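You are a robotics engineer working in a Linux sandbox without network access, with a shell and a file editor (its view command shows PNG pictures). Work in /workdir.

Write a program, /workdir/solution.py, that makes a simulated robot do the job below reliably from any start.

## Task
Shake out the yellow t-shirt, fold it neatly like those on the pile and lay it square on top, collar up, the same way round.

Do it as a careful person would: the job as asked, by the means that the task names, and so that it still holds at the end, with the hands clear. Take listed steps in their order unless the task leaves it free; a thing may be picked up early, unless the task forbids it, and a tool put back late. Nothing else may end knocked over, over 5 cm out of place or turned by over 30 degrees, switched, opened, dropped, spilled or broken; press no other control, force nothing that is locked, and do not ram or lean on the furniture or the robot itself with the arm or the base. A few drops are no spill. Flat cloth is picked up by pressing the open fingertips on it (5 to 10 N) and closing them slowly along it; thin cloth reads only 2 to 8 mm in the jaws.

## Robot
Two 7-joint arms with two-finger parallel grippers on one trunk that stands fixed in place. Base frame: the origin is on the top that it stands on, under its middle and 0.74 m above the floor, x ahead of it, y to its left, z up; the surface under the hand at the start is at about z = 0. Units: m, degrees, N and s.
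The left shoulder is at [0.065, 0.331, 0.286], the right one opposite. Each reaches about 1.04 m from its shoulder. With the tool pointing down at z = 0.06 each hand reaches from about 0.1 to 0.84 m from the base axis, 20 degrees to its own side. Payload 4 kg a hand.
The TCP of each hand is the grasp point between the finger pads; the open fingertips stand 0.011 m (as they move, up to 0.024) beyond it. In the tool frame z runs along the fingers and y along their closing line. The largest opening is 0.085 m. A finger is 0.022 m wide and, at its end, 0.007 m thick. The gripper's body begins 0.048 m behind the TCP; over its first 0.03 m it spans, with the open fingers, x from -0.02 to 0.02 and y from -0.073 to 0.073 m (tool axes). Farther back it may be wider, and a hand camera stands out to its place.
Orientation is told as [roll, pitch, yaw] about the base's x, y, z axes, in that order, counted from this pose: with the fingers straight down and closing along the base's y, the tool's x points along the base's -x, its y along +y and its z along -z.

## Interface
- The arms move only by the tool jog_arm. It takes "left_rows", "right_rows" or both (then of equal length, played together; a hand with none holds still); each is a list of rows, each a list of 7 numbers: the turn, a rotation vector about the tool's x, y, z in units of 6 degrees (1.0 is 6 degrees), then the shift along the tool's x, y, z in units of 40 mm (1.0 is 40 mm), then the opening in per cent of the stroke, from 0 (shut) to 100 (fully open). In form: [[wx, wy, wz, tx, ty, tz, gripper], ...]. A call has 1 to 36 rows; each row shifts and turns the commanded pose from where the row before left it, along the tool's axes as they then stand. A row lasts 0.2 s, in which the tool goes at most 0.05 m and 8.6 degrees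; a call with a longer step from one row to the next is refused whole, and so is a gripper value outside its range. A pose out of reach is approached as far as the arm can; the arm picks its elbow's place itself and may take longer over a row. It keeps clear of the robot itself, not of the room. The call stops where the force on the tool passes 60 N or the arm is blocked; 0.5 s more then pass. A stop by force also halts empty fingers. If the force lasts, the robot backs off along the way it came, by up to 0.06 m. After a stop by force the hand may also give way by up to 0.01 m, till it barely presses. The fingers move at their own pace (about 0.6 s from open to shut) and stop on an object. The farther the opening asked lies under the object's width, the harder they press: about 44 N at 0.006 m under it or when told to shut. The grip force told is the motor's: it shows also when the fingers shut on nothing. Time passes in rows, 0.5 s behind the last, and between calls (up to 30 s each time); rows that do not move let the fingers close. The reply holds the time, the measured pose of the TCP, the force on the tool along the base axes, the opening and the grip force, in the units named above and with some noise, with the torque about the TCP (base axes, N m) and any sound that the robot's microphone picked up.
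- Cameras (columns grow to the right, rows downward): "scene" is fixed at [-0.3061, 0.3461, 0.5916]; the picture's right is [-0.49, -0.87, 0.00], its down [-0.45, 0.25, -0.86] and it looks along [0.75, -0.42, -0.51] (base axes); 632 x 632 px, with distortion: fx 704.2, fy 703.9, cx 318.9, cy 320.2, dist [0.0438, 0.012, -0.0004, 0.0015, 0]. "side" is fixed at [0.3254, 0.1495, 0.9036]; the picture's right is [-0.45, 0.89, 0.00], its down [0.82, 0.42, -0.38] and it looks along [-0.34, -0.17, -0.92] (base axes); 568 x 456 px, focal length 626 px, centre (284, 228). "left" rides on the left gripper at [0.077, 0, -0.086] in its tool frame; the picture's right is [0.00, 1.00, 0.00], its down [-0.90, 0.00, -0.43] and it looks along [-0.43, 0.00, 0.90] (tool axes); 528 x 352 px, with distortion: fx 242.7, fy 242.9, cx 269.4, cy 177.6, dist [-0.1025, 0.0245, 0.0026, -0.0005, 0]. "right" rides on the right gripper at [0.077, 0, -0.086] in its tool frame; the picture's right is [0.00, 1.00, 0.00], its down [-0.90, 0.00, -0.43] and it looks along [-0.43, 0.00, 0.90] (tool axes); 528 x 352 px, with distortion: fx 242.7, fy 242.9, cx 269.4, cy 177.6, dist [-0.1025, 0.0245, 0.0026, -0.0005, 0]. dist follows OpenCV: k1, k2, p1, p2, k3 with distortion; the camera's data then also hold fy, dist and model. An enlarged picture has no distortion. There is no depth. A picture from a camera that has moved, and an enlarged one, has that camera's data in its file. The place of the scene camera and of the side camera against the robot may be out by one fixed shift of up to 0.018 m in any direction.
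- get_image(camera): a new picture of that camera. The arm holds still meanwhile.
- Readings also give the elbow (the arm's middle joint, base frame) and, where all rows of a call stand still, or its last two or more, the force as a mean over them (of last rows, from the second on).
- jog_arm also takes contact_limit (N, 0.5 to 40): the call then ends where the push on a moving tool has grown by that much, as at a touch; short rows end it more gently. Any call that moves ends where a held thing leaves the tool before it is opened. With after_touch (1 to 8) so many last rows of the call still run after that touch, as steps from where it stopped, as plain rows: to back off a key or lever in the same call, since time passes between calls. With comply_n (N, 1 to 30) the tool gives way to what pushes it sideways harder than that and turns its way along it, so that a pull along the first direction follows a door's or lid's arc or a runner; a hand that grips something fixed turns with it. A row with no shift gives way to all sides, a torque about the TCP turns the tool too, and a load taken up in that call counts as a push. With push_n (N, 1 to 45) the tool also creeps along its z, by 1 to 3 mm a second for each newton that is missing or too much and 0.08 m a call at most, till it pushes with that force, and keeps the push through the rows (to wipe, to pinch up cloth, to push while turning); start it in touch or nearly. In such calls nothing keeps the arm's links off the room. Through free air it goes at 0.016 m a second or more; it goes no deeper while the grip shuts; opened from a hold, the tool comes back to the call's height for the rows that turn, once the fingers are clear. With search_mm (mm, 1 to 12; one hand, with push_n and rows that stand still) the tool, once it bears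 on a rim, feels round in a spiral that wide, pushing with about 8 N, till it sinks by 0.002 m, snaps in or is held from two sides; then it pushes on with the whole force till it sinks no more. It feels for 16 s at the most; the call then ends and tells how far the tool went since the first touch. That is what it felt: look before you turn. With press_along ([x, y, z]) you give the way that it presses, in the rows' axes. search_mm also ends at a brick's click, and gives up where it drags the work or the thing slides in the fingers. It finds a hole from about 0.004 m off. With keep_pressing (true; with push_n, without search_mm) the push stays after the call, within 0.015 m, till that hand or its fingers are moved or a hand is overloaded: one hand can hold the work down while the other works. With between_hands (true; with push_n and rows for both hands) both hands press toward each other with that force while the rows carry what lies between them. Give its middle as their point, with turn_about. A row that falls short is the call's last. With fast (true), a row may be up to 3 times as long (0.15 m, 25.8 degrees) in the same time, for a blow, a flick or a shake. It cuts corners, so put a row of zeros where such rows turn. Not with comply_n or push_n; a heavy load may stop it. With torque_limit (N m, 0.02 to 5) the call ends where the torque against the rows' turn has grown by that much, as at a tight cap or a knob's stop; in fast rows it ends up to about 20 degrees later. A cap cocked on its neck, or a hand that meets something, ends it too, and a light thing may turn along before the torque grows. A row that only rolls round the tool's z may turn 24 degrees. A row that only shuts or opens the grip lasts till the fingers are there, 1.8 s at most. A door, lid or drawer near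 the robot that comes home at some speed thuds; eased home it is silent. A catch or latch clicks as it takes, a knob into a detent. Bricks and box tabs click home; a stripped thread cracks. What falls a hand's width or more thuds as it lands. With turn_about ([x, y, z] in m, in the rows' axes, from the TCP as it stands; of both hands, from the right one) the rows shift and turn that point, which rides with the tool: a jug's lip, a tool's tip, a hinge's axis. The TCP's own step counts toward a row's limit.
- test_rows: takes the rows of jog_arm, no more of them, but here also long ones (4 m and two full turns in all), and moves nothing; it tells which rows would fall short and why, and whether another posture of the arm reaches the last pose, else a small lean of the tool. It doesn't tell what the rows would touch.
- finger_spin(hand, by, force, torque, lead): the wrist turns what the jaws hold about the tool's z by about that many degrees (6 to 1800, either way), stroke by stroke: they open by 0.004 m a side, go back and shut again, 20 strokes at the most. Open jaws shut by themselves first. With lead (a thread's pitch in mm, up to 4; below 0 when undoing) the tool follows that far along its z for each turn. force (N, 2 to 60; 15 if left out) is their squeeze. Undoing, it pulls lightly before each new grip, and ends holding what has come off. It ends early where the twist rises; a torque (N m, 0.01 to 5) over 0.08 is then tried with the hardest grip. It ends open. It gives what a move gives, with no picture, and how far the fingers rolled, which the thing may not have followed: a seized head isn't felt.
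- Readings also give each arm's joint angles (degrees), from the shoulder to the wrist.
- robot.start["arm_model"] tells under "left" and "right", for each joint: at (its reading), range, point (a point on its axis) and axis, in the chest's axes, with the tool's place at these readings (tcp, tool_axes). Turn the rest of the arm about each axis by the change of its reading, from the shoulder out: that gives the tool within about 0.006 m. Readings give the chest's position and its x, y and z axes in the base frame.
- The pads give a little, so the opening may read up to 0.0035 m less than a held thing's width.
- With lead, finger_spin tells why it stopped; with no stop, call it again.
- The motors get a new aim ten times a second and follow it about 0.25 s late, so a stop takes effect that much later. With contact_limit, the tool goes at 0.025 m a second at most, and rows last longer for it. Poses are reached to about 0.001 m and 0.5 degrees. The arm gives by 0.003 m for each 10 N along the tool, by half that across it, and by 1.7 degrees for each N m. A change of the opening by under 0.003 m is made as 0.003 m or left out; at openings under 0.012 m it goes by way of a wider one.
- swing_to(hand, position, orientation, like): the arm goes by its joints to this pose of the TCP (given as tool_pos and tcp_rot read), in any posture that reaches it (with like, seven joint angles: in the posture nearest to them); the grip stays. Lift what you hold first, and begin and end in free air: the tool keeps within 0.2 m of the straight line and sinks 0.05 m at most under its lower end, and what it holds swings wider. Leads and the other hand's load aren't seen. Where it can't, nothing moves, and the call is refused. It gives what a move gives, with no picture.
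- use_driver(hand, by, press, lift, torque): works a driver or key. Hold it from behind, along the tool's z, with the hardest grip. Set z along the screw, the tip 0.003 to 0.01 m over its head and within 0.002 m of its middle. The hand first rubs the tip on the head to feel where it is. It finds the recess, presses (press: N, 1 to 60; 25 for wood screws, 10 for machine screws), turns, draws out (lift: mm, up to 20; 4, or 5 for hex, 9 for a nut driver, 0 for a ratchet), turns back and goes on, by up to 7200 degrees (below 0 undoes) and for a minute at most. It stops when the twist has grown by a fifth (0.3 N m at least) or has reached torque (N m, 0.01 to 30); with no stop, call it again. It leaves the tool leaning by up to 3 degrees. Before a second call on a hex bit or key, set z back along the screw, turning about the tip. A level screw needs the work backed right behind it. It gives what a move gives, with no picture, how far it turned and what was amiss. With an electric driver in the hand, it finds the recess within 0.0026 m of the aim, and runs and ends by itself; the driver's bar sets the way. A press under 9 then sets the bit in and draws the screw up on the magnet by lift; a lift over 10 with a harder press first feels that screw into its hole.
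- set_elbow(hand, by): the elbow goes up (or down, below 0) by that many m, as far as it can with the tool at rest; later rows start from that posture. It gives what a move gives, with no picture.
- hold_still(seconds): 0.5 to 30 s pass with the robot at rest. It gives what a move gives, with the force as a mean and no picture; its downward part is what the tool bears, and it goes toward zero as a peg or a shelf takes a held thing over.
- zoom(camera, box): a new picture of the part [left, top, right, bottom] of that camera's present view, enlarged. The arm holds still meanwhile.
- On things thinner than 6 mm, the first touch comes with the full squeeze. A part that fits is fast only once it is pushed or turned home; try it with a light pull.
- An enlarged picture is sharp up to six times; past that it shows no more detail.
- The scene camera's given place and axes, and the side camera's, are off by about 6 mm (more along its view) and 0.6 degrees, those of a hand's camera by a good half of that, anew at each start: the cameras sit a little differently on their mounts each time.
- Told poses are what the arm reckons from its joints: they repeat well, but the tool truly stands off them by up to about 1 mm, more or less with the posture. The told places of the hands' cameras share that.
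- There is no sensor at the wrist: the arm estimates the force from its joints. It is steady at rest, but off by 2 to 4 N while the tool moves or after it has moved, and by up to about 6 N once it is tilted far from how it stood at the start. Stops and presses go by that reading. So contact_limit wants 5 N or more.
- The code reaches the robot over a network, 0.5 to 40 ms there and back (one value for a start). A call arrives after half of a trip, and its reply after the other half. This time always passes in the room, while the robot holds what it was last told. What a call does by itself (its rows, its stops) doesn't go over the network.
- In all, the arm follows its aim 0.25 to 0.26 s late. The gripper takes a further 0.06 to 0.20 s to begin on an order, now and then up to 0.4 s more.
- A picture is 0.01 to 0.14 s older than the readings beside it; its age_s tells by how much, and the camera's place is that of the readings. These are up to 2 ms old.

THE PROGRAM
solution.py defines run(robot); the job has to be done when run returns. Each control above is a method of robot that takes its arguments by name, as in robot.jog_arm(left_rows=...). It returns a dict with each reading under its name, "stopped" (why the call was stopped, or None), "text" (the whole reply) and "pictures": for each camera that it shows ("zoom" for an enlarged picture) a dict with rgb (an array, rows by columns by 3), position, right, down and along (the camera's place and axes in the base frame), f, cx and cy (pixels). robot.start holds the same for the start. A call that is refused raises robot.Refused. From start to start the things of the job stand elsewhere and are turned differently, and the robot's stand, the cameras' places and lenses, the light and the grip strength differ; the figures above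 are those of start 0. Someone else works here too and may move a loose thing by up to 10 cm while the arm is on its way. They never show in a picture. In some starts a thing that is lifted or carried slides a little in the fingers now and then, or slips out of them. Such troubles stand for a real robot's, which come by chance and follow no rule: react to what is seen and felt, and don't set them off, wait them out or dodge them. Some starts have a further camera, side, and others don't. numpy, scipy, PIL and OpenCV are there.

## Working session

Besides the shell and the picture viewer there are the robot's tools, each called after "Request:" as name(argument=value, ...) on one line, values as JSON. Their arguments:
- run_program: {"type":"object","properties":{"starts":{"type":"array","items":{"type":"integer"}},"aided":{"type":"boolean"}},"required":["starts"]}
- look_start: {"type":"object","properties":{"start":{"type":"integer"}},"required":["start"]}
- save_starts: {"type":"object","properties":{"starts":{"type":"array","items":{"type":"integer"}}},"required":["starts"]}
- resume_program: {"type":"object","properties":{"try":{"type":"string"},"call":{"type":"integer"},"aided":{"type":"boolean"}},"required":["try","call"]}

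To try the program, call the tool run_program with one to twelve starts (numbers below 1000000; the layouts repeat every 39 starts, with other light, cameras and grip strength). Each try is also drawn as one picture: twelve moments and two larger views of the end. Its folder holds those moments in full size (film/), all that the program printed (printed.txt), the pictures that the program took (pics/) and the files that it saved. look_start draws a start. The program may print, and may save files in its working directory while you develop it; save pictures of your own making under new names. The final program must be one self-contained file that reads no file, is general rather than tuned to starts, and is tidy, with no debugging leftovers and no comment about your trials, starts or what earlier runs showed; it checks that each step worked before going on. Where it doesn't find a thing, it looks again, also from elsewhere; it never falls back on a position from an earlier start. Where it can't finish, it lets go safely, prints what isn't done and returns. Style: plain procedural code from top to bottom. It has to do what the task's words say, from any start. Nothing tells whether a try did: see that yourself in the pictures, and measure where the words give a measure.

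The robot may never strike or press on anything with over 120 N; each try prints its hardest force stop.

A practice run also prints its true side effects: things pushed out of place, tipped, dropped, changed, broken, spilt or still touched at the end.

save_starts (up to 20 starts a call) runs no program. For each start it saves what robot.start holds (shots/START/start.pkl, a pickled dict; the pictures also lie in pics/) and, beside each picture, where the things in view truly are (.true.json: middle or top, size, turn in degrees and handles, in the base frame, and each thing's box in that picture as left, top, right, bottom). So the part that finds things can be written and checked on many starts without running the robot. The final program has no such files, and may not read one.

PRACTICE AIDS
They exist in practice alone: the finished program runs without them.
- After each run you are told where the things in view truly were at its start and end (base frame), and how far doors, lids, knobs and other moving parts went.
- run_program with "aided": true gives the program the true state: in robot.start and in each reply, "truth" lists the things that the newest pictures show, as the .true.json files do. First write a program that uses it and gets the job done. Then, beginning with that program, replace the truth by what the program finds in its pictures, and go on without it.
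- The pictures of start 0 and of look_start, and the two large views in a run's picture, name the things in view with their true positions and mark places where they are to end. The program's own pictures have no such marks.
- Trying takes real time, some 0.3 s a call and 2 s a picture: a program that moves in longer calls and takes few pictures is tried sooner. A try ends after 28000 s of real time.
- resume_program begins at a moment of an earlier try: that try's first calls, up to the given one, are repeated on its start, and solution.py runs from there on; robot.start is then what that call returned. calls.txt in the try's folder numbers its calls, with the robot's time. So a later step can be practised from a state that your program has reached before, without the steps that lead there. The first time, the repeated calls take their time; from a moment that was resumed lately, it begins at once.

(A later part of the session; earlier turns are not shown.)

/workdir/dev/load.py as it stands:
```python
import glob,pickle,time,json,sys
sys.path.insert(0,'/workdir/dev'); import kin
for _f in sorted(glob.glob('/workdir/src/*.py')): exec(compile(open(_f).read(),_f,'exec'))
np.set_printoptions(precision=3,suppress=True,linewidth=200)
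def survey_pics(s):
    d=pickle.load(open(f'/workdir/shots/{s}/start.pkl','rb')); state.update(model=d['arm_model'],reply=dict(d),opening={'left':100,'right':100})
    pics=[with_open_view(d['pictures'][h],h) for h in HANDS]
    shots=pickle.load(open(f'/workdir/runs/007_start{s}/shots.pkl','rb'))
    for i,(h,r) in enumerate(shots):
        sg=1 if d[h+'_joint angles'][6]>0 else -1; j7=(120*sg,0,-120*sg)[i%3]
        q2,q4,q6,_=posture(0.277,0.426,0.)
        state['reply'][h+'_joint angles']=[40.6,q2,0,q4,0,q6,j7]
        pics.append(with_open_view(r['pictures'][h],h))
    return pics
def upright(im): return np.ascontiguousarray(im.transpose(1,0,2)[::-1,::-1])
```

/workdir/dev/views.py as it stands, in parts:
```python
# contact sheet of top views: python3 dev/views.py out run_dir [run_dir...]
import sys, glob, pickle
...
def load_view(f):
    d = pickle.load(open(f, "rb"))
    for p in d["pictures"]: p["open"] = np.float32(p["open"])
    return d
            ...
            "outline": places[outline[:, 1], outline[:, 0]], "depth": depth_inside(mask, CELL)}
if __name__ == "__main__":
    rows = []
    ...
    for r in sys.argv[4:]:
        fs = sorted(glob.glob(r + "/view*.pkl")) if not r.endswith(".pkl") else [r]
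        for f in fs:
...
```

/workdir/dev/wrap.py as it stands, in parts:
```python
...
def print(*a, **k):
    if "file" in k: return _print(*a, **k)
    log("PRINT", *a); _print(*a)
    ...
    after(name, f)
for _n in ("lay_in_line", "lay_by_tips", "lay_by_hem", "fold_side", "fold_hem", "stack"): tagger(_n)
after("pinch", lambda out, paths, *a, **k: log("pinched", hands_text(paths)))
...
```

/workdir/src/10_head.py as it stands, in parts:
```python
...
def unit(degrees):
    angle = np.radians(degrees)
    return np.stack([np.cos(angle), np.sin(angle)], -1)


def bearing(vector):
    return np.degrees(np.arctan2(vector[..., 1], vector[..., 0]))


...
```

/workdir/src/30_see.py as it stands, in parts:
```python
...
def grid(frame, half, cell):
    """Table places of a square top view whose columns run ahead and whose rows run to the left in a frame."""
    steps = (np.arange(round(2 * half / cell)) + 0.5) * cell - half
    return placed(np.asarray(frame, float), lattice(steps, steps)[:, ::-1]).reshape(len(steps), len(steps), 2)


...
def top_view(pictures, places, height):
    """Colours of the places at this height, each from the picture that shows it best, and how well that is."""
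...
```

View /workdir/v/a.png

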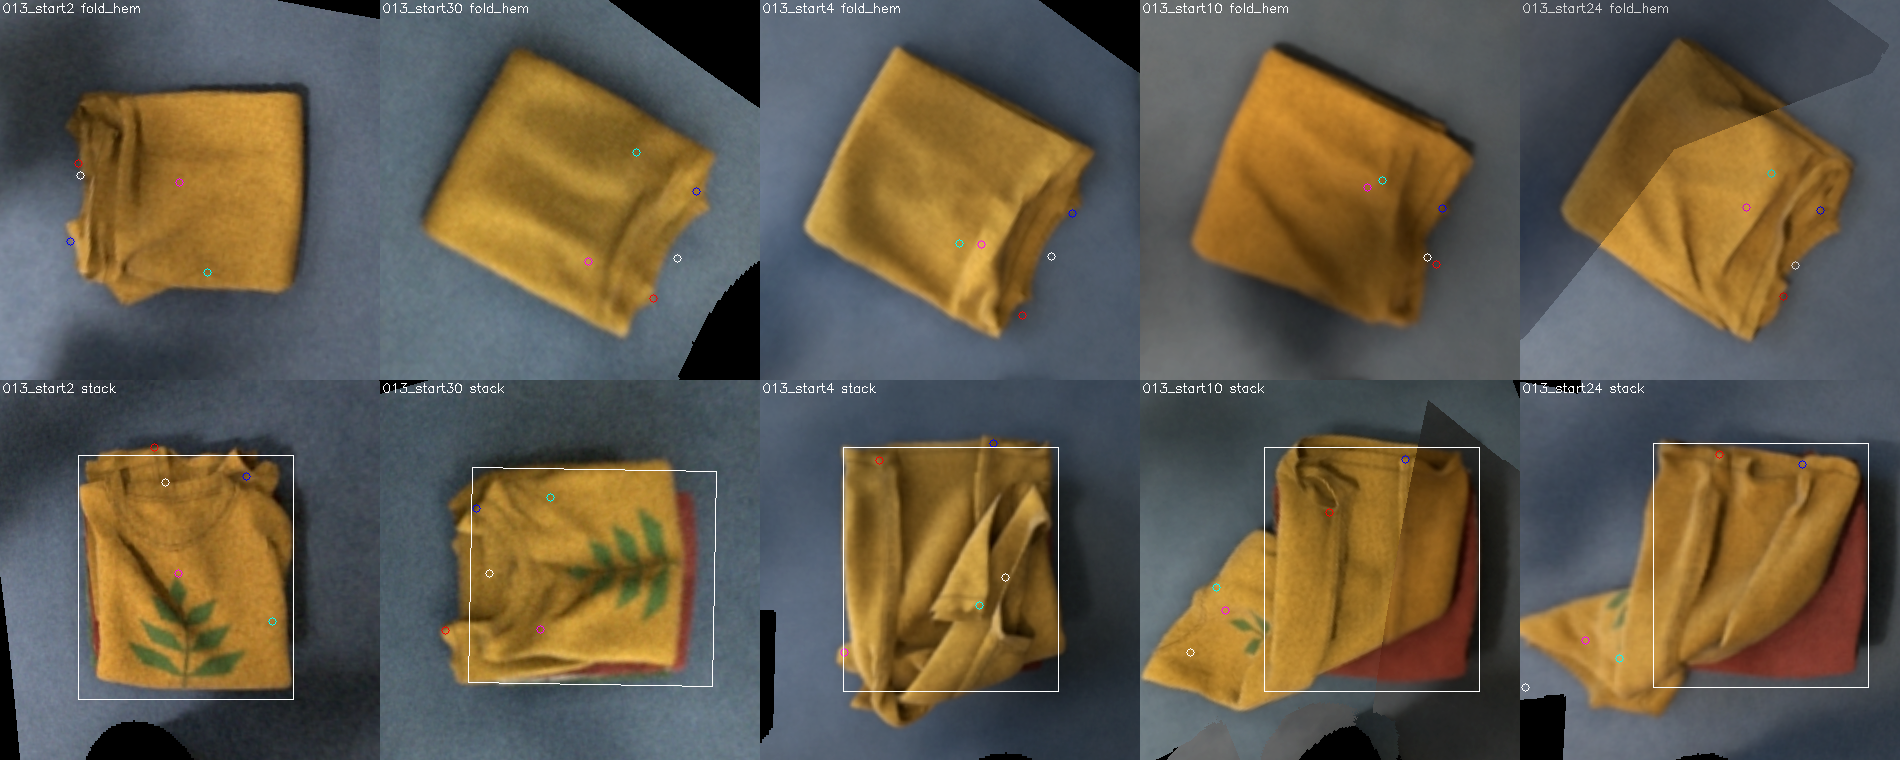

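```bash
cd /workdir; python3 - <<'EOF'
import cv2,glob,numpy as np
rows=[]
for s in (2,30,4):
    fs=sorted(glob.glob(f'runs/013_start{s}/pics/*.png'))
    sc=[f for f in fs if 'scene' in f][-2:]; i=fs.index(sc[0])
    ims=[]
    for f in (sc[0],fs[i+1],fs[i+2],sc[1]):
        im=cv2.imread(f)
        if 'scene' in f:
            c=im.astype(int); m=(c[...,2]>c[...,0]*2.2)&(c[...,1]>0.6*c[...,2])&(c[...,2]>70)
            m=cv2.morphologyEx(m.astype(np.uint8),cv2.MORPH_OPEN,np.ones((5,5))); n,l,st,ce=cv2.connectedComponentsWithStats(m); x,y=ce[1+st[1:,4].argmax()] if n>1 else (316,316)
            im=cv2.getRectSubPix(im,(200,170),(float(x),float(y)-15)); im=cv2.resize(im,(414,352),interpolation=cv2.INTER_CUBIC)
        ims.append(np.uint8(np.clip(im*1.3,0,255)))
    rows.append(np.hstack(ims))
cv2.imwrite('v/a.png',np.vstack(rows))
EOF
grep -h TRUTH runs/013_start{2,30}/log.txt; python3 -c "
import pickle
for s,v in ((2,9),(2,10),(30,8),(30,9),(4,9),(10,11)): t=pickle.load(open(f'/workdir/runs/013_start{s}/view{v:02d}.pkl','rb'))['truth']['yellow t-shirt']; print(s,v,t['size'],t['top_z'],t['own_corners'])"
```

```text
  362 1656 #151 TRUTH {'name': 'yellow t-shirt', 'centre': [0.293, -0.374, 0.077], 'corners': [[0.189, -0.469, 0.083], [0.414, -0.465, 0.068], [0.416, -0.271, 0.069], [0.198, -0.28, 0.079]], 'top_z': 0.106, 'own_corners': [[0.427, -0.338, 0.074], [0.398, -0.43, 0.1], [0.253, -0.456, 0.071], [0.301, -0.362, 0.067]], 'lies_open': 0.26, 'neck': [0.392, -0.349, 0.076]}
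  376 1679 #152 TRUTH {'name': 'yellow t-shirt', 'centre': [0.832, 0.06, 0.075], 'corners': [[0.93, -0.033, 0.071], [0.907, 0.187, 0.042], [0.72, 0.18, 0.044], [0.734, -0.038, 0.085]], 'top_z': 0.105, 'own_corners': [[0.77, 0.192, 0.066], [0.892, 0.161, 0.085], [0.903, 0.087, 0.077], [0.771, 0.097, 0.074]], 'lies_open': 0.26, 'neck': [0.827, 0.148, 0.073]}Traceback (most recent call last):
  File "<string>", line 3, in <module>
    for s,v in ((2,9),(2,10),(30,8),(30,9),(4,9),(10,11)): t=pickle.load(open(f'/workdir/runs/013_start{s}/view{v:02d}.pkl','rb'))['truth']['yellow t-shirt']; print(s,v,t['size'],t['top_z'],t['own_corners'])
                                                                                                                                                                         ~^^^^^^^^
KeyError: 'size'
```

View /workdir/v/a.png

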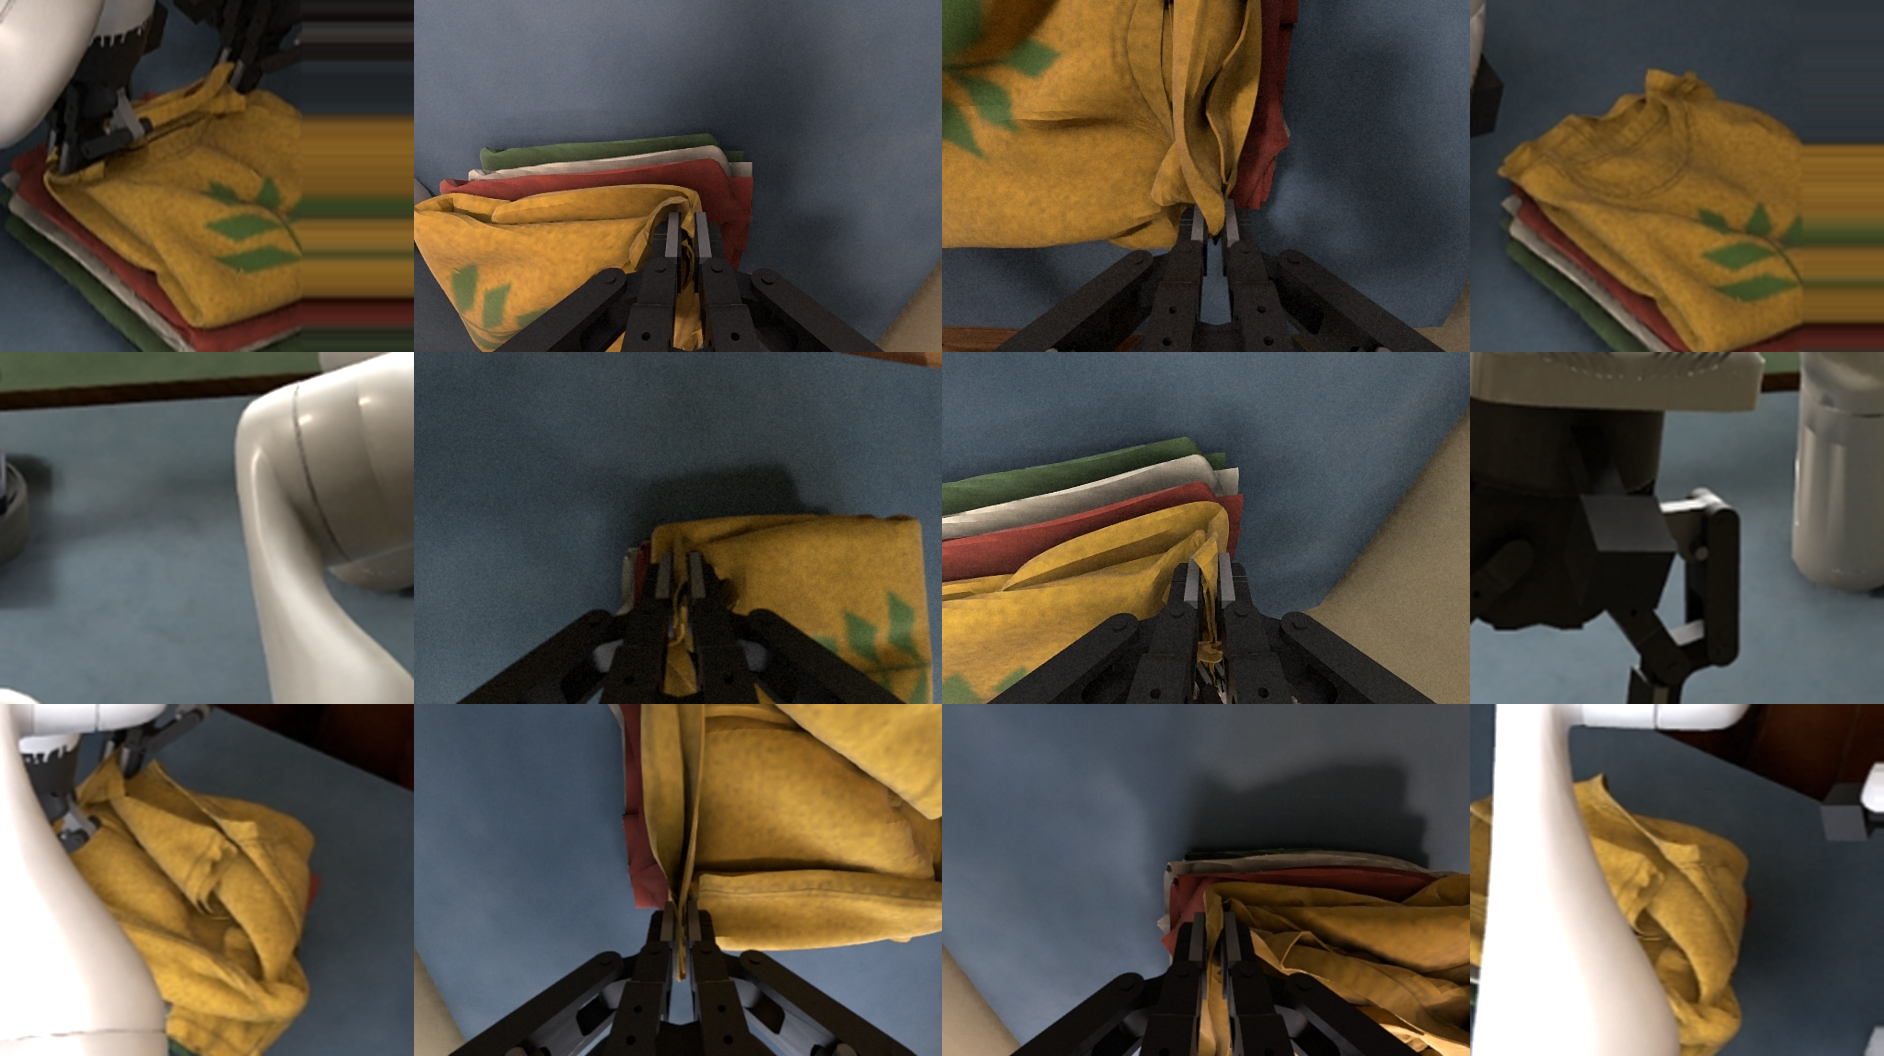

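```bash
cd /workdir; cat > dev/o10.py <<'EOF'
# flat, first fold, strip of each run, in the shirt's frame. args: run dirs
exec(open("dev/views.py").read().split("if __name__")[0])
cols=[]
for r in sys.argv[1:]:
    ds=[load_view(f) for f in sorted(glob.glob(r+"/view*.pkl"))]
    k=[i for i,d in enumerate(ds) if d["tag"]=="fold_side"][-2:]
    if len(k)<2: continue
    t=ds[k[0]-1]["truth"]["yellow t-shirt"]; h=np.array(t["own_corners"])[:2,:2].mean(0); n=np.array(t["neck"][:2]); b=bearing(n-h)
    col=[]
    for d in [ds[k[0]-1],ds[k[0]],ds[k[1]]]:
        places=np.ascontiguousarray(grid(np.r_[h+0.24*unit(b),b-90],0.285,0.0015)[::-1]); im=top_view(d["pictures"],places,d["height"])[0]
        im=np.uint8(np.clip(im*(210/np.percentile(im[...,0],98)),0,255))[10:-10]; cv2.putText(im,r.split("/")[-1]+" z%.3f"%d["truth"]["yellow t-shirt"]["top_z"],(2,12),0,0.45,(255,255,255),1); col.append(im)
    cols.append(np.vstack(col)); print(r,[d["truth"]["yellow t-shirt"]["top_z"] for d in ds[k[0]-1:]])
while len(cols)>5 and len(cols)%5: cols.append(cols[0]*0)
cv2.imwrite("v/a.png",np.vstack([np.hstack(cols[a:a+5]) for a in range(0,len(cols),5)])[...,::-1])
EOF
python3 dev/o10.py runs/013_start{2,30,4,10,24}
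```

```text
runs/013_start2 [0.026, 0.038, 0.04, 0.043, 0.106]
runs/013_start30 [0.02, 0.029, 0.028, 0.035, 0.105]
runs/013_start4 [0.026, 0.026, 0.032, 0.042, 0.131]
runs/013_start10 [0.024, 0.034, 0.036, 0.038, 0.1]
runs/013_start24 [0.024, 0.027, 0.036, 0.048, 0.108]
```

View /workdir/v/a.png

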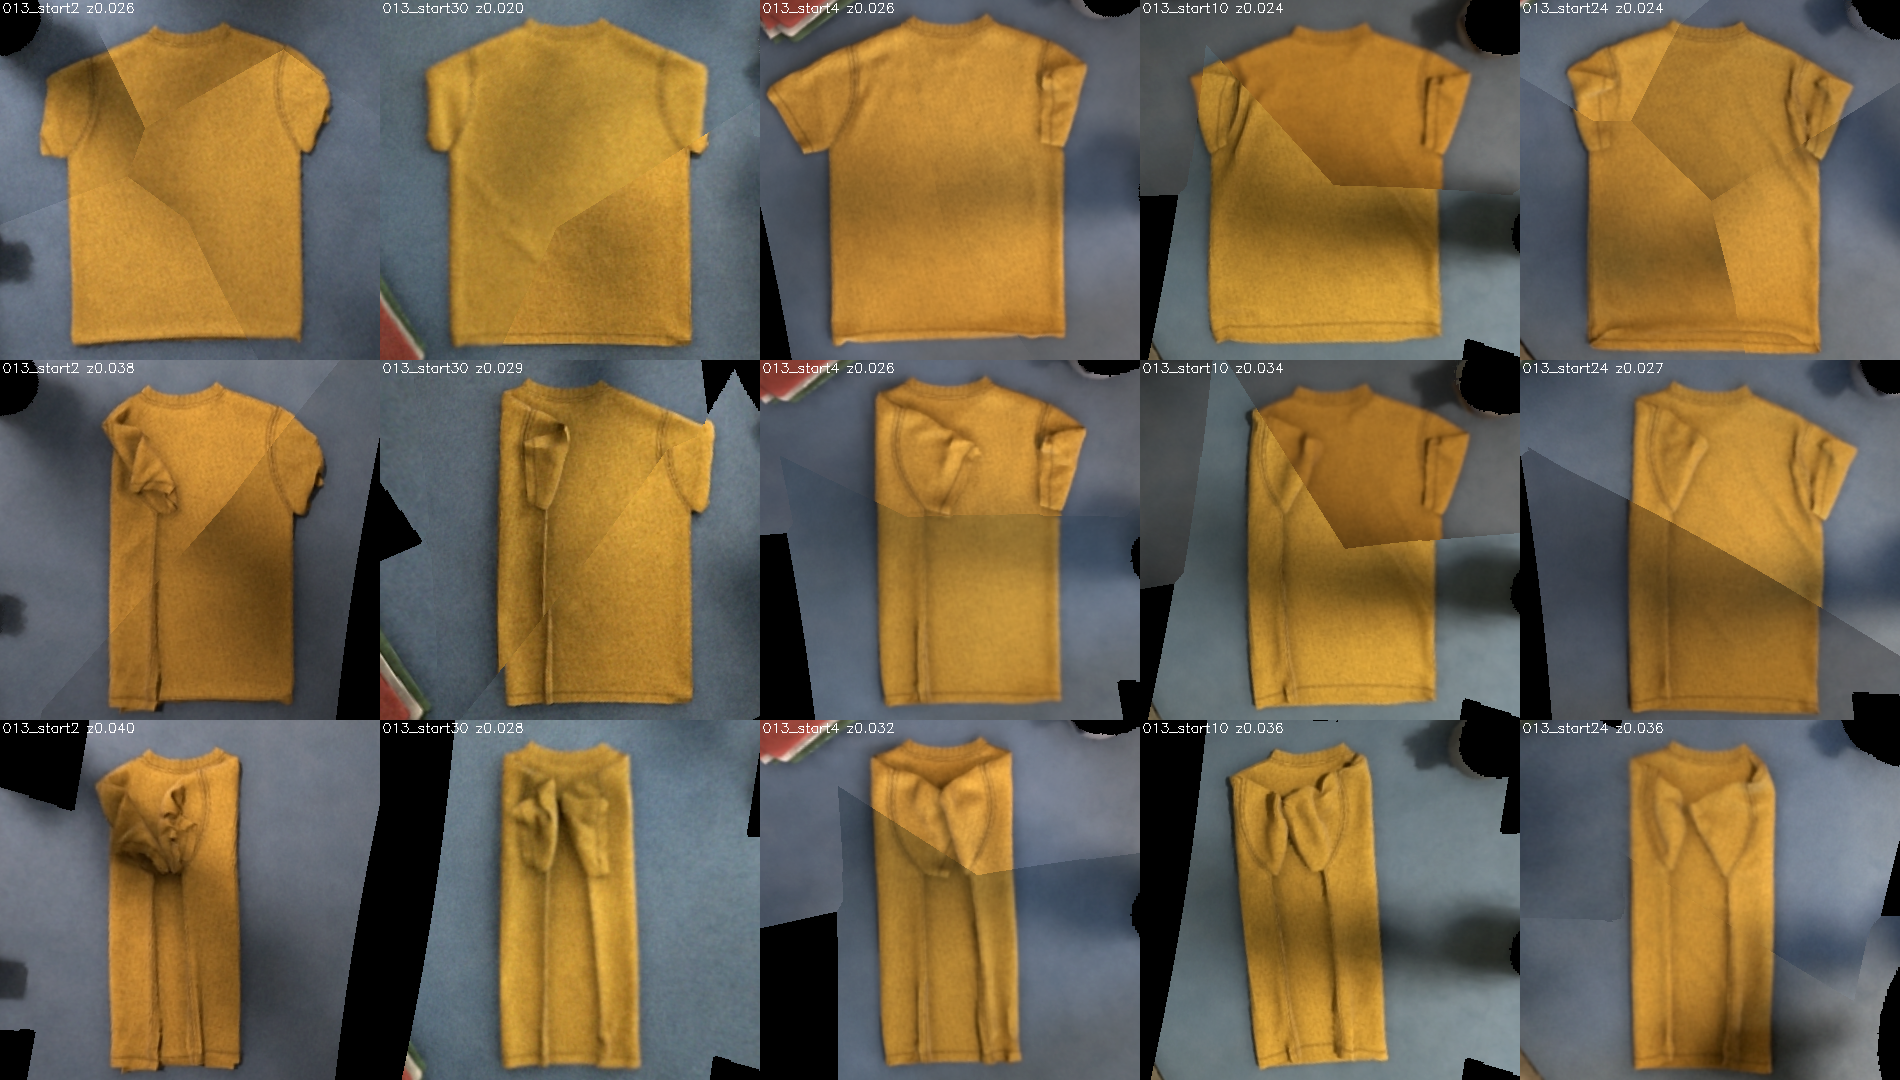

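```bash
cd /workdir; wc -l src/*.py dev/*.py; cat src/10_head.py src/20_arms.py
```

```text
    97 src/10_head.py
   326 src/20_arms.py
   150 src/30_see.py
   165 src/40_room.py
   147 src/50_shirt.py
   230 src/60_handle.py
   160 src/70_fold.py
    47 dev/b1.py
    10 dev/b2.py
   132 dev/base.py
    16 dev/e1.py
    23 dev/e2.py
    52 dev/e3.py
    16 dev/e4.py
    16 dev/e5.py
    38 dev/e6.py
    36 dev/e7.py
    29 dev/fitik.py
    22 dev/geo.py
    38 dev/kin.py
    15 dev/load.py
    92 dev/mock.py
    22 dev/mont.py
    21 dev/o1.py
    15 dev/o10.py
    24 dev/o2.py
    12 dev/o3.py
    11 dev/o4.py
    12 dev/o5.py
    10 dev/o6.py
    32 dev/o7.py
    24 dev/o8.py
    18 dev/o9.py
    10 dev/sheet.py
   148 dev/sol_survey.py
    12 dev/t1.py
    10 dev/t2.py
    26 dev/t3.py
    20 dev/t4.py
    22 dev/t5.py
    42 dev/views.py
    86 dev/wrap.py
  2434 total
"""Shake out the yellow t-shirt, fold it like those on the pile and lay it on top.

The shirt is hung up by its far ends and laid down again until its hem shows. Held by the hem it is
shaken and laid on its front. Then both sides and the lower half are folded onto its back, and the
parcel is turned over as it is carried onto the pile. Every step starts from a new look.

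A pose is seven numbers: the place of the fingertips (x, y, z), a tilt toward x and y on top of the
lean that the arm needs there, the yaw (degrees) and the opening (per cent). A path is an array of
poses. A cost tells in metres how far a path or a place falls short of the room that it needs.
"""
from itertools import product

import cv2
import numpy as np
from scipy.ndimage import map_coordinates
from scipy.spatial.transform import Rotation

HANDS = ("left", "right")
SIDE = {"left": 1, "right": -1}
OTHER = {"left": "right", "right": "left"}
FOOT = {"left": np.array([0.06, 0.33]), "right": np.array([0.06, -0.33])}
SHOULDER_Z, UPPER_ARM, FOREARM, HAND_LENGTH = 0.286, 0.421, 0.314, 0.334
STROKE = 0.085
TIME_LIMIT = 2400  # seconds after which nothing new is begun
TOOL_DOWN = np.diag([-1.0, 1.0, -1.0])
POST = (([-0.03, 0, 0.0], [-0.03, 0, 0.08], 0.052), ([0.03, 0, 0.1], [-0.12, 0, 0.1], 0.04),
        ([-0.035, 0, 0.1], [-0.15, 0, 0.85], 0.025))  # the trunk's post: ends and radius of its parts

state = {}  # the robot, its last reply and what is known of the room


class Trouble(Exception):
    """A step did not work as it should."""


# ---------------------------------------------------------------- geometry

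def unit(degrees):
    angle = np.radians(degrees)
    return np.stack([np.cos(angle), np.sin(angle)], -1)


def bearing(vector):
    return np.degrees(np.arctan2(vector[..., 1], vector[..., 0]))


def wrapped(degrees):
    return (degrees + 180) % 360 - 180


def length(vector):
    return np.sqrt(np.einsum("...i,...i", vector, vector))


def direction(vector):
    return vector / np.maximum(length(vector), 1e-9)[..., None]


def leftward(vector):
    return np.stack([-vector[..., 1], vector[..., 0]], -1)


def over(value):
    return np.maximum(value, 0.0)


def joined(plane, height):
    return np.concatenate([plane, np.broadcast_to(height, plane.shape[:-1])[..., None]], -1)


def gap_to_line(point, start, end):
    """Distance from a point to the stretch between start and end."""
    line = np.subtract(end, start)
    share = np.clip(np.sum((point - start) * line, -1) / np.maximum(np.sum(line * line, -1), 1e-9), 0, 1)
    return length(start + share[..., None] * line - point)


def placed(frame, points):
    """Table places of points given as (ahead, left) in a frame (x, y, bearing), or in many frames."""
    ahead, points = unit(frame[..., 2])[..., None, :], np.asarray(points)
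    return frame[..., None, :2] + points[..., :1] * ahead + points[..., 1:] * leftward(ahead)


def local(frame, places):
    ahead = unit(frame[2])
    return (places - frame[:2]) @ np.array([ahead, leftward(ahead)]).T


def lattice(*steps):
    return np.stack(np.meshgrid(*steps, indexing="ij"), -1).reshape(-1, len(steps))


def resampled(path, at):
    """A path's poses at these, also fractional, places in it."""
    return np.stack([np.interp(at, np.arange(len(path)), column) for column in path.T], -1)


# ---------------------------------------------------------------- what the arms can do

def bends(out, up):
    """Shoulder and elbow angles that put the wrist this far out from the shoulder and above it."""
    span = np.clip(np.hypot(out, up), 0.15, UPPER_ARM + FOREARM - 0.001)
    shoulder = np.arctan2(out, up) - np.arccos((UPPER_ARM ** 2 + span ** 2 - FOREARM ** 2) / (2 * UPPER_ARM * span))
    elbow = np.arccos((span ** 2 - UPPER_ARM ** 2 - FOREARM ** 2) / (2 * UPPER_ARM * FOREARM))
    return np.degrees(shoulder), np.degrees(elbow)


def limits(span, bend):
    """Cost of this span from shoulder to wrist and this bend of the wrist."""
    return over(span - 0.724) + over(0.26 - span) + 0.004 * over(bend - 108)


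def posture(reach, height, lean):
    """Shoulder, elbow and wrist angles of an arm in one upright plane, and the cost of its joint limits."""
    out = reach - HAND_LENGTH * np.sin(np.radians(lean))
    up = height + HAND_LENGTH * np.cos(np.radians(lean)) - SHOULDER_Z
    shoulder, elbow = bends(out, up)
    wrist = 180 - lean - shoulder - elbow
    return shoulder, elbow, wrist, limits(np.hypot(out, up), wrist)


def lean_table():
    """The least outward lean of the tool for each centimetre of reach and height."""
    leans = np.arange(-50.0, 90.0)
    cost = posture(np.arange(130)[:, None, None] / 100, np.arange(90)[:, None] / 100, leans)[3]
    return leans[np.argmin(cost + 1e-4 * np.abs(leans), -1)]


LEAN_TABLE = lean_table()
HAND_BALLS = np.array([[0.25, 0, 0, 0.048], [0.19, 0.05, 0, 0.045], [0.11, 0.06, 0, 0.035], [0.18, 0, 0.02, 0.048],
                       [0.18, 0, -0.02, 0.048], [0.1, 0, 0.03, 0.04], [0.1, 0, -0.03, 0.04],
                       [0.02, 0, 0, 0.025]])  # behind the fingertips, toward the camera, along the jaws; radius
BALL_RADII = np.r_[0.05, 0.05, 0.05, 0.055, 0.047, 0.047, 0.05, HAND_BALLS[:, 3]]
WANDER = np.r_[0.01, 0.015, 0.025, 0.035, 0.025, 0.015, 0.01, np.zeros(8)]  # more room, as the arm picks its elbow's place


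def lean_of(hand, path):
    """The tool's whole lean toward x and y."""
    out = path[..., :2] - FOOT[hand]
    cells = np.reshape([length(out), path[..., 2]], (2, -1)) * 100
    lean = map_coordinates(LEAN_TABLE, cells, order=1, mode="nearest").reshape(path.shape[:-1])
    return lean[..., None] * direction(out) + path[..., 3:5]


def twist_of(hand, path):
    """How far the yaw lies from the middle of the last joint's range."""
    return path[..., 5] - bearing(path[..., :2] - FOOT[hand]) - 180 * SIDE[hand]


def jaw_slope(hand, path):
    """The tool's lean along the line on which its jaws close."""
    return np.sum(lean_of(hand, path) * unit(path[..., 5] + 90), -1)


def tool_axes(hand, path):
    tip = Rotation.from_rotvec(joined(-leftward(lean_of(hand, path)), 0.0), degrees=True)
    return (tip * Rotation.from_rotvec(path[:, 5:6] * [0, 0, 1], degrees=True)).as_matrix() @ TOOL_DOWN


def fingertips(opening):
    """How far the fingertips stand beyond the TCP."""
    return np.interp(opening, [0, 20, 40, 60, 80, 100], [0.024, 0.025, 0.024, 0.021, 0.017, 0.011])


def poses(places, height, jaws, opening=0.0):
    """Poses over these places with the jaws closing along this bearing."""
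    return np.stack(np.broadcast_arrays(places[..., 0], places[..., 1], height, 0.0, 0.0, jaws - 90.0, opening), -1)


def polar_poses(hand, azimuth, reach, height, twist, opening=0.0):
    places = FOOT[hand] + np.asarray(reach)[..., None] * unit(azimuth)
    return poses(places, height, azimuth + 180 * SIDE[hand] + twist + 90, opening)


def arm_balls(hand, path):
    """Middles of balls that fill the arm, from the shoulder to the fingertips, cameras included."""
    tip, lean = path[..., :3], np.radians(lean_of(hand, path))
    back = joined(-direction(lean) * np.sin(length(lean))[..., None], np.cos(length(lean)))
    shoulder, wrist = joined(FOOT[hand], SHOULDER_Z), tip + HAND_LENGTH * back
    out = wrist[..., :2] - FOOT[hand]
    angle = np.radians(bends(length(out), wrist[..., 2] - SHOULDER_Z)[0])
    upper = UPPER_ARM * joined(direction(out) * np.sin(angle)[..., None], np.cos(angle))
    fore, camera, jaws = wrist - shoulder - upper, joined(-unit(path[..., 5]), 0.0), joined(unit(path[..., 5] + 90), 0.0)
    return np.stack([shoulder + upper * share for share in (0, 0.33, 0.67, 1)]
                    + [wrist - fore * share for share in (0.67, 0.33, 0)]
                    + [tip + back * ball[0] + camera * ball[1] + jaws * ball[2] for ball in HAND_BALLS], -2)


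def tight(gap):
    """Cost of passing something with this little room."""
    return 5 * over(0.025 - gap) + 0.1 * over(0.09 - gap)


def strain(hand, path):
    """Cost of each pose of one arm: joint limits, walls, the table's edges, the pile, the post and the arms' feet."""
    balls, twist = arm_balls(hand, path), np.abs(twist_of(hand, path))
    shoulder, elbow, wrist, tip = (balls[..., n, :] for n in (0, 3, 6, -1))
    bend = np.degrees(np.arccos(np.clip(np.sum(direction(wrist - elbow) * direction(tip - wrist), -1), -1, 1)))
    cost = 3 * limits(length(wrist - shoulder), bend) + 0.004 * over(twist - 150) + 1e-5 * twist
    cost += 0.004 * over(np.abs(bearing(wrist - shoulder)) - 168)
    cost += (0.0005 * length(lean_of(hand, path)) + 0.003 * over(np.abs(jaw_slope(hand, path)) - 3)) * (path[..., 2] < 0.005)
    room = np.concatenate([read_map("wall", balls[..., 2:7, :2]), read_map("edge", balls[..., 7:, :2])], -1)
    cost += tight((room - (BALL_RADII + WANDER)[2:]).min(-1))
    if "pile" in state:
        pile = state["pile"]
        cost += 5 * over(0.055 - beyond_box(pile["frame"], pile["size"], path[..., :2])) * (path[..., 2] < pile["height"])
    feet = tuple((joined(FOOT[arm], 0.0), joined(FOOT[arm], 0.33), 0.05 if arm == hand else 0.07) for arm in HANDS)
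    gaps = [gap_to_line(balls[..., 4:, :], start, end) - radius - BALL_RADII[4:] for start, end, radius in POST + feet]
    return cost + tight(np.min(gaps, (0, -1)))


def clash(left, right):
    """Cost of each pair of poses for the arms coming near each other."""
    gaps = length(arm_balls("left", left)[..., None, :] - arm_balls("right", right)[..., None, :, :])
    radii = BALL_RADII + WANDER
    return tight((gaps - radii[:, None] - radii).min((-1, -2)))


def turn_hands(paths):
    """For many paths of one or both hands: the least cost of each, and the paths with the jaws turned for it."""
    ways = {}
    for hand, path in paths.items():
        halves = np.floor(twist_of(hand, path).mean(-1) / 180)[:, None, None]
        turned = [path - (halves + more) * [0, 0, 0, 0, 0, 180, 0] for more in (0, 1)]
        ways[hand] = [(way, strain(hand, way).sum(-1)) for way in turned]
    choices = list(product(*ways.values()))
    costs = np.array([sum(cost for _, cost in choice) for choice in choices])
    if len(paths) == 2:
        costs += [clash(left, right).sum(-1) for (left, _), (right, _) in choices]
    best = costs.argmin(0), np.arange(costs.shape[1])
    return costs[best], {hand: np.array([choice[n][0] for choice in choices])[best] for n, hand in enumerate(paths)}


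def pose_costs(paths):
    cost = sum(strain(hand, path) for hand, path in paths.items())
    return cost + clash(paths["left"], paths["right"]) if len(paths) == 2 else cost


def eased(paths):
    """The paths with the tools tilted, pose by pose, wherever that gives the arms more room."""
    paths, nudges = dict(paths), np.zeros((9, 1, 7))
    nudges[:, 0, 3:5] = lattice([0, -3, 3], [0, -3, 3])
    for hand in list(paths) * 12:
        tried, tilts = paths[hand] + nudges, np.pad(paths[hand][:, 3:5], ((1, 1), (0, 0)), "edge")
        change = length(tried[..., 3:5] - tilts[2:]) ** 2 + length(tried[..., 3:5] - tilts[:-2]) ** 2
        cost = pose_costs({**paths, hand: tried}) + 3e-4 * length(tried[..., 3:5]) + 1e-5 * change
        paths[hand] = tried[cost.argmin(0), np.arange(tried.shape[1])]
    return paths


def share_out(paths):
    """Ways to give one or two paths to the hands."""
    if len(paths) == 1:
        return [{hand: paths[0]} for hand in HANDS]
    return [dict(zip(HANDS, order)) for order in (paths, paths[::-1])]


def job_cost(paths):
    return np.min([turn_hands(way)[0] for way in share_out(paths)], 0)


def easiest(ways, extra=0.0):
    """The least cost among ways, each with many paths for its hands, its number and its paths."""
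    plans = []
    for way in ways:
        costs, paths = turn_hands(way)
        costs, extras = np.broadcast_arrays(costs, extra)
        number = np.argmin(costs + extras)
        paths = eased({hand: path[number] for hand, path in paths.items()})
        plans.append((pose_costs(paths).sum() + extras[number], number, paths))
    return min(plans, key=lambda plan: plan[0])


# ---------------------------------------------------------------- moving

def note(reply):
    state["reply"] = reply
    return reply


def tool_now(hand):
    reply = state["reply"]
    axes = Rotation.from_euler("xyz", reply[hand + "_tcp_rot"], degrees=True).as_matrix() @ TOOL_DOWN
    return np.array(reply[hand + "_tool_pos"]), axes


def where(hand):
    """The pose that a hand has now."""
    place, axes = tool_now(hand)
    pose = np.r_[place + fingertips(state["opening"][hand]) * axes[:, 2], 0, 0, 0, state["opening"][hand]]
    lean = direction(axes[:2, 2]) * np.degrees(np.arccos(np.clip(-axes[2, 2], -1, 1)))
    upright = Rotation.from_rotvec(joined(leftward(lean), 0.0), degrees=True).as_matrix() @ axes
    pose[3:6] = *(lean - lean_of(hand, pose)), bearing(-upright[:2, 0])
    pose[5] -= 360 * np.round((twist_of(hand, pose) + SIDE[hand] * state["reply"][hand + "_joint angles"][6]) / 360)
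    return pose


def changed(pose, shift=(0.0, 0.0), height=None, opening=None):
    pose = np.array(pose)
    pose[..., :2] += shift
    pose[..., 2] = pose[..., 2] if height is None else height
    pose[..., 6] = pose[..., 6] if opening is None else opening
    return pose


def in_rows(paths, pace, turn):
    """Poses along the hands' paths that lie one row apart."""
    fine = {hand: resampled(path, np.linspace(0, len(path) - 1, 121)) for hand, path in paths.items()}
    effort = np.full(120, 1e-9)
    for hand, path in fine.items():
        axes = Rotation.from_matrix(tool_axes(hand, path))
        turned = np.degrees((axes[:-1].inv() * axes[1:]).magnitude())
        effort = np.max([effort, length(np.diff(path[:, :3], axis=0)) / pace, turned / turn], 0)
    spent = np.r_[0, effort.cumsum()]
    at = np.interp(np.linspace(0, spent[-1], int(np.ceil(spent[-1])) + 1)[1:], spent, np.arange(121))
    return {hand: resampled(path, at) for hand, path in fine.items()}


def move(*steps, pace=0.045, **options):
    """Take the hands through the steps, each of which holds a pose or a path for each moving hand."""
    paths = {hand: where(hand)[None] for hand in steps[0]}
    for step in steps:
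        legs = {hand: np.vstack([paths[hand][-1], step[hand]]) for hand in paths}
        for hand, leg in in_rows(legs, pace, 24 if options.get("fast") else 8).items():
            paths[hand] = np.vstack([paths[hand], leg])
    rows = {}
    for hand, path in paths.items():
        axes = tool_axes(hand, path)
        places = path[:, :3] - fingertips(path[:, 6:]) * axes[:, :, 2]
        before = Rotation.from_matrix(axes[:-1]).inv()
        turns = (before * Rotation.from_matrix(axes[1:])).as_rotvec(degrees=True) / 6
        rows[hand] = np.c_[turns, before.apply(np.diff(places, axis=0)) / 0.04, np.clip(path[1:, 6], 0, 100)]
    count = len(path) - 1
    for part in np.array_split(np.arange(count), 1 if options else (count + 17) // 18):
        reply = note(state["robot"].jog_arm(**{hand + "_rows": rows[hand][part].tolist() for hand in rows}, **options))
        state["opening"].update({hand: rows[hand][part[-1], 6] for hand in rows})
        if reply["stopped"] and "contact_limit" in options:
            return
        if reply["stopped"]:
            raise Trouble("the arm was stopped: " + str(reply["stopped"]))
        for hand, path in paths.items():
            if not options and length(where(hand)[:3] - path[part[-1] + 1, :3]) > 0.03:
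                raise Trouble(f"the {hand} hand did not get to its place")
            if length(arm_balls(hand, where(hand))[3] - state["reply"][hand + "_elbow"]) > 0.09 and where(hand)[2] > 0.01:
                note(state["robot"].set_elbow(hand=hand, by=0.15))


def swing(hand, pose):
    """Go to a pose by the joints, so that the arm ends in its plain, upright posture."""
    axes, out = tool_axes(hand, pose[None])[0], pose[:2] - FOOT[hand]
    shoulder, elbow, wrist, _ = posture(length(out), pose[2], lean_of(hand, pose) @ direction(out))
    angles = [-SIDE[hand] * bearing(out), shoulder, 0, elbow, 0, wrist, -SIDE[hand] * twist_of(hand, pose)]
    reply = note(state["robot"].swing_to(
        hand=hand, position=(pose[:3] - fingertips(state["opening"][hand]) * axes[:, 2]).tolist(),
        orientation=Rotation.from_matrix(axes @ TOOL_DOWN).as_euler("xyz", degrees=True).tolist(),
        like=[float(angle) for angle in angles]))
    if reply["stopped"]:
        raise Trouble("the arm was stopped: " + str(reply["stopped"]))


def arcs(hand, start, goal, clear):
    """Ways round the arm's foot from pose to pose, more or less drawn in and above the height clear."""
    ends, share = np.array([start, goal]), np.linspace(0, 1, 21)
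    out = ends[:, :2] - FOOT[hand]
    azimuth, reach, twist = (np.interp(share, [0, 1], part) for part in (bearing(out), length(out), twist_of(hand, ends)))
    ways, middle = [], np.minimum(4 * np.minimum(share, 1 - share), 1)
    for pull, rise in ((0, 0), (0.08, 0), (0.2, 0), (0.5, 0.45)):
        way = resampled(ends, share)
        drawn = np.maximum(reach - pull * middle, np.minimum(reach, 0.16 if rise else 0.22))
        way[:, [0, 1, 5]] = polar_poses(hand, azimuth, drawn, 0.0, twist)[:, [0, 1, 5]]
        way[:, 2] = np.maximum(way[:, 2], np.maximum(clear, rise * middle))
        ways.append((way, 0.02 * pull))
    return ways


def route(starts, goals, clear):
    """The cost and the paths of the best way for both hands, going together or one after the other."""
    steps = np.arange(41)
    timings = ((steps / 2, steps / 2, 0.0), (steps, steps - 20, 0.003), (steps - 20, steps, 0.003))
    lefts, rights, costs = [], [], []
    for (left, left_cost), (right, right_cost), (left_at, right_at, delay) in product(
            *(arcs(hand, starts[hand], goals[hand], clear) for hand in HANDS), timings):
        lefts.append(resampled(left, left_at))
        rights.append(resampled(right, right_at))
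        costs.append(left_cost + right_cost + delay)
    lefts, rights = np.array(lefts), np.array(rights)
    along = strain("left", lefts) + strain("right", rights) + clash(lefts, rights)
    costs = costs + along.max(-1) - along[:, [0, -1]].max(-1)
    best = costs.argmin()
    return costs[best], {"left": np.vstack([lefts[best], goals["left"]]), "right": np.vstack([rights[best], goals["right"]])}


def travel(goals, clear):
    """Take both hands to their goals through free air, if need be by way of a place where both are drawn in."""
    starts = {hand: where(hand) for hand in HANDS}
    plans = [[route(starts, goals, clear)]]
    if plans[0][0][0] > 0.04:
        for ends in (starts, goals):
            drawn = {hand: polar_poses(hand, -25 * SIDE[hand], 0.2, max(clear, 0.3), twist_of(hand, ends[hand]), goals[hand][6])
                     for hand in HANDS}
            plans.append([route(starts, drawn, clear), route(drawn, goals, clear)])
    for _, paths in min(plans, key=lambda legs: sum(cost for cost, _ in legs)):
        move({hand: path[0] for hand, path in paths.items()}, paths)


def out_of_the_way(hand, path):
    """Where a hand best waits while the other one follows a path."""
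    now = where(hand)
    azimuth, reach, height = lattice(np.arange(-165, 166, 15), [0.2, 0.3, 0.42], [0.25, 0.42]).T
    rests = polar_poses(hand, azimuth, reach, height, np.clip(twist_of(hand, now), -140, 140), now[6])
    rests = np.vstack([rests, changed(now, height=max(now[2], 0.25))])
    pair = {hand: rests[:, None], OTHER[hand]: path[None]}
    near = over(0.3 - length(rests[:, None, :2] - path[:, :2]).min(-1))
    cost = strain(hand, rests) + clash(pair["left"], pair["right"]).max(-1) + 0.2 * near
    return rests[np.argmin(cost + 0.02 * length(rests[:, :3] - now[:3]))]


def go_to(paths, clear=0.13):
    """Take the hands to where their paths begin; a hand without one makes room."""
    goals = {hand: paths[hand][0] if hand in paths else out_of_the_way(hand, paths[OTHER[hand]]) for hand in HANDS}
    travel(goals, clear)
```

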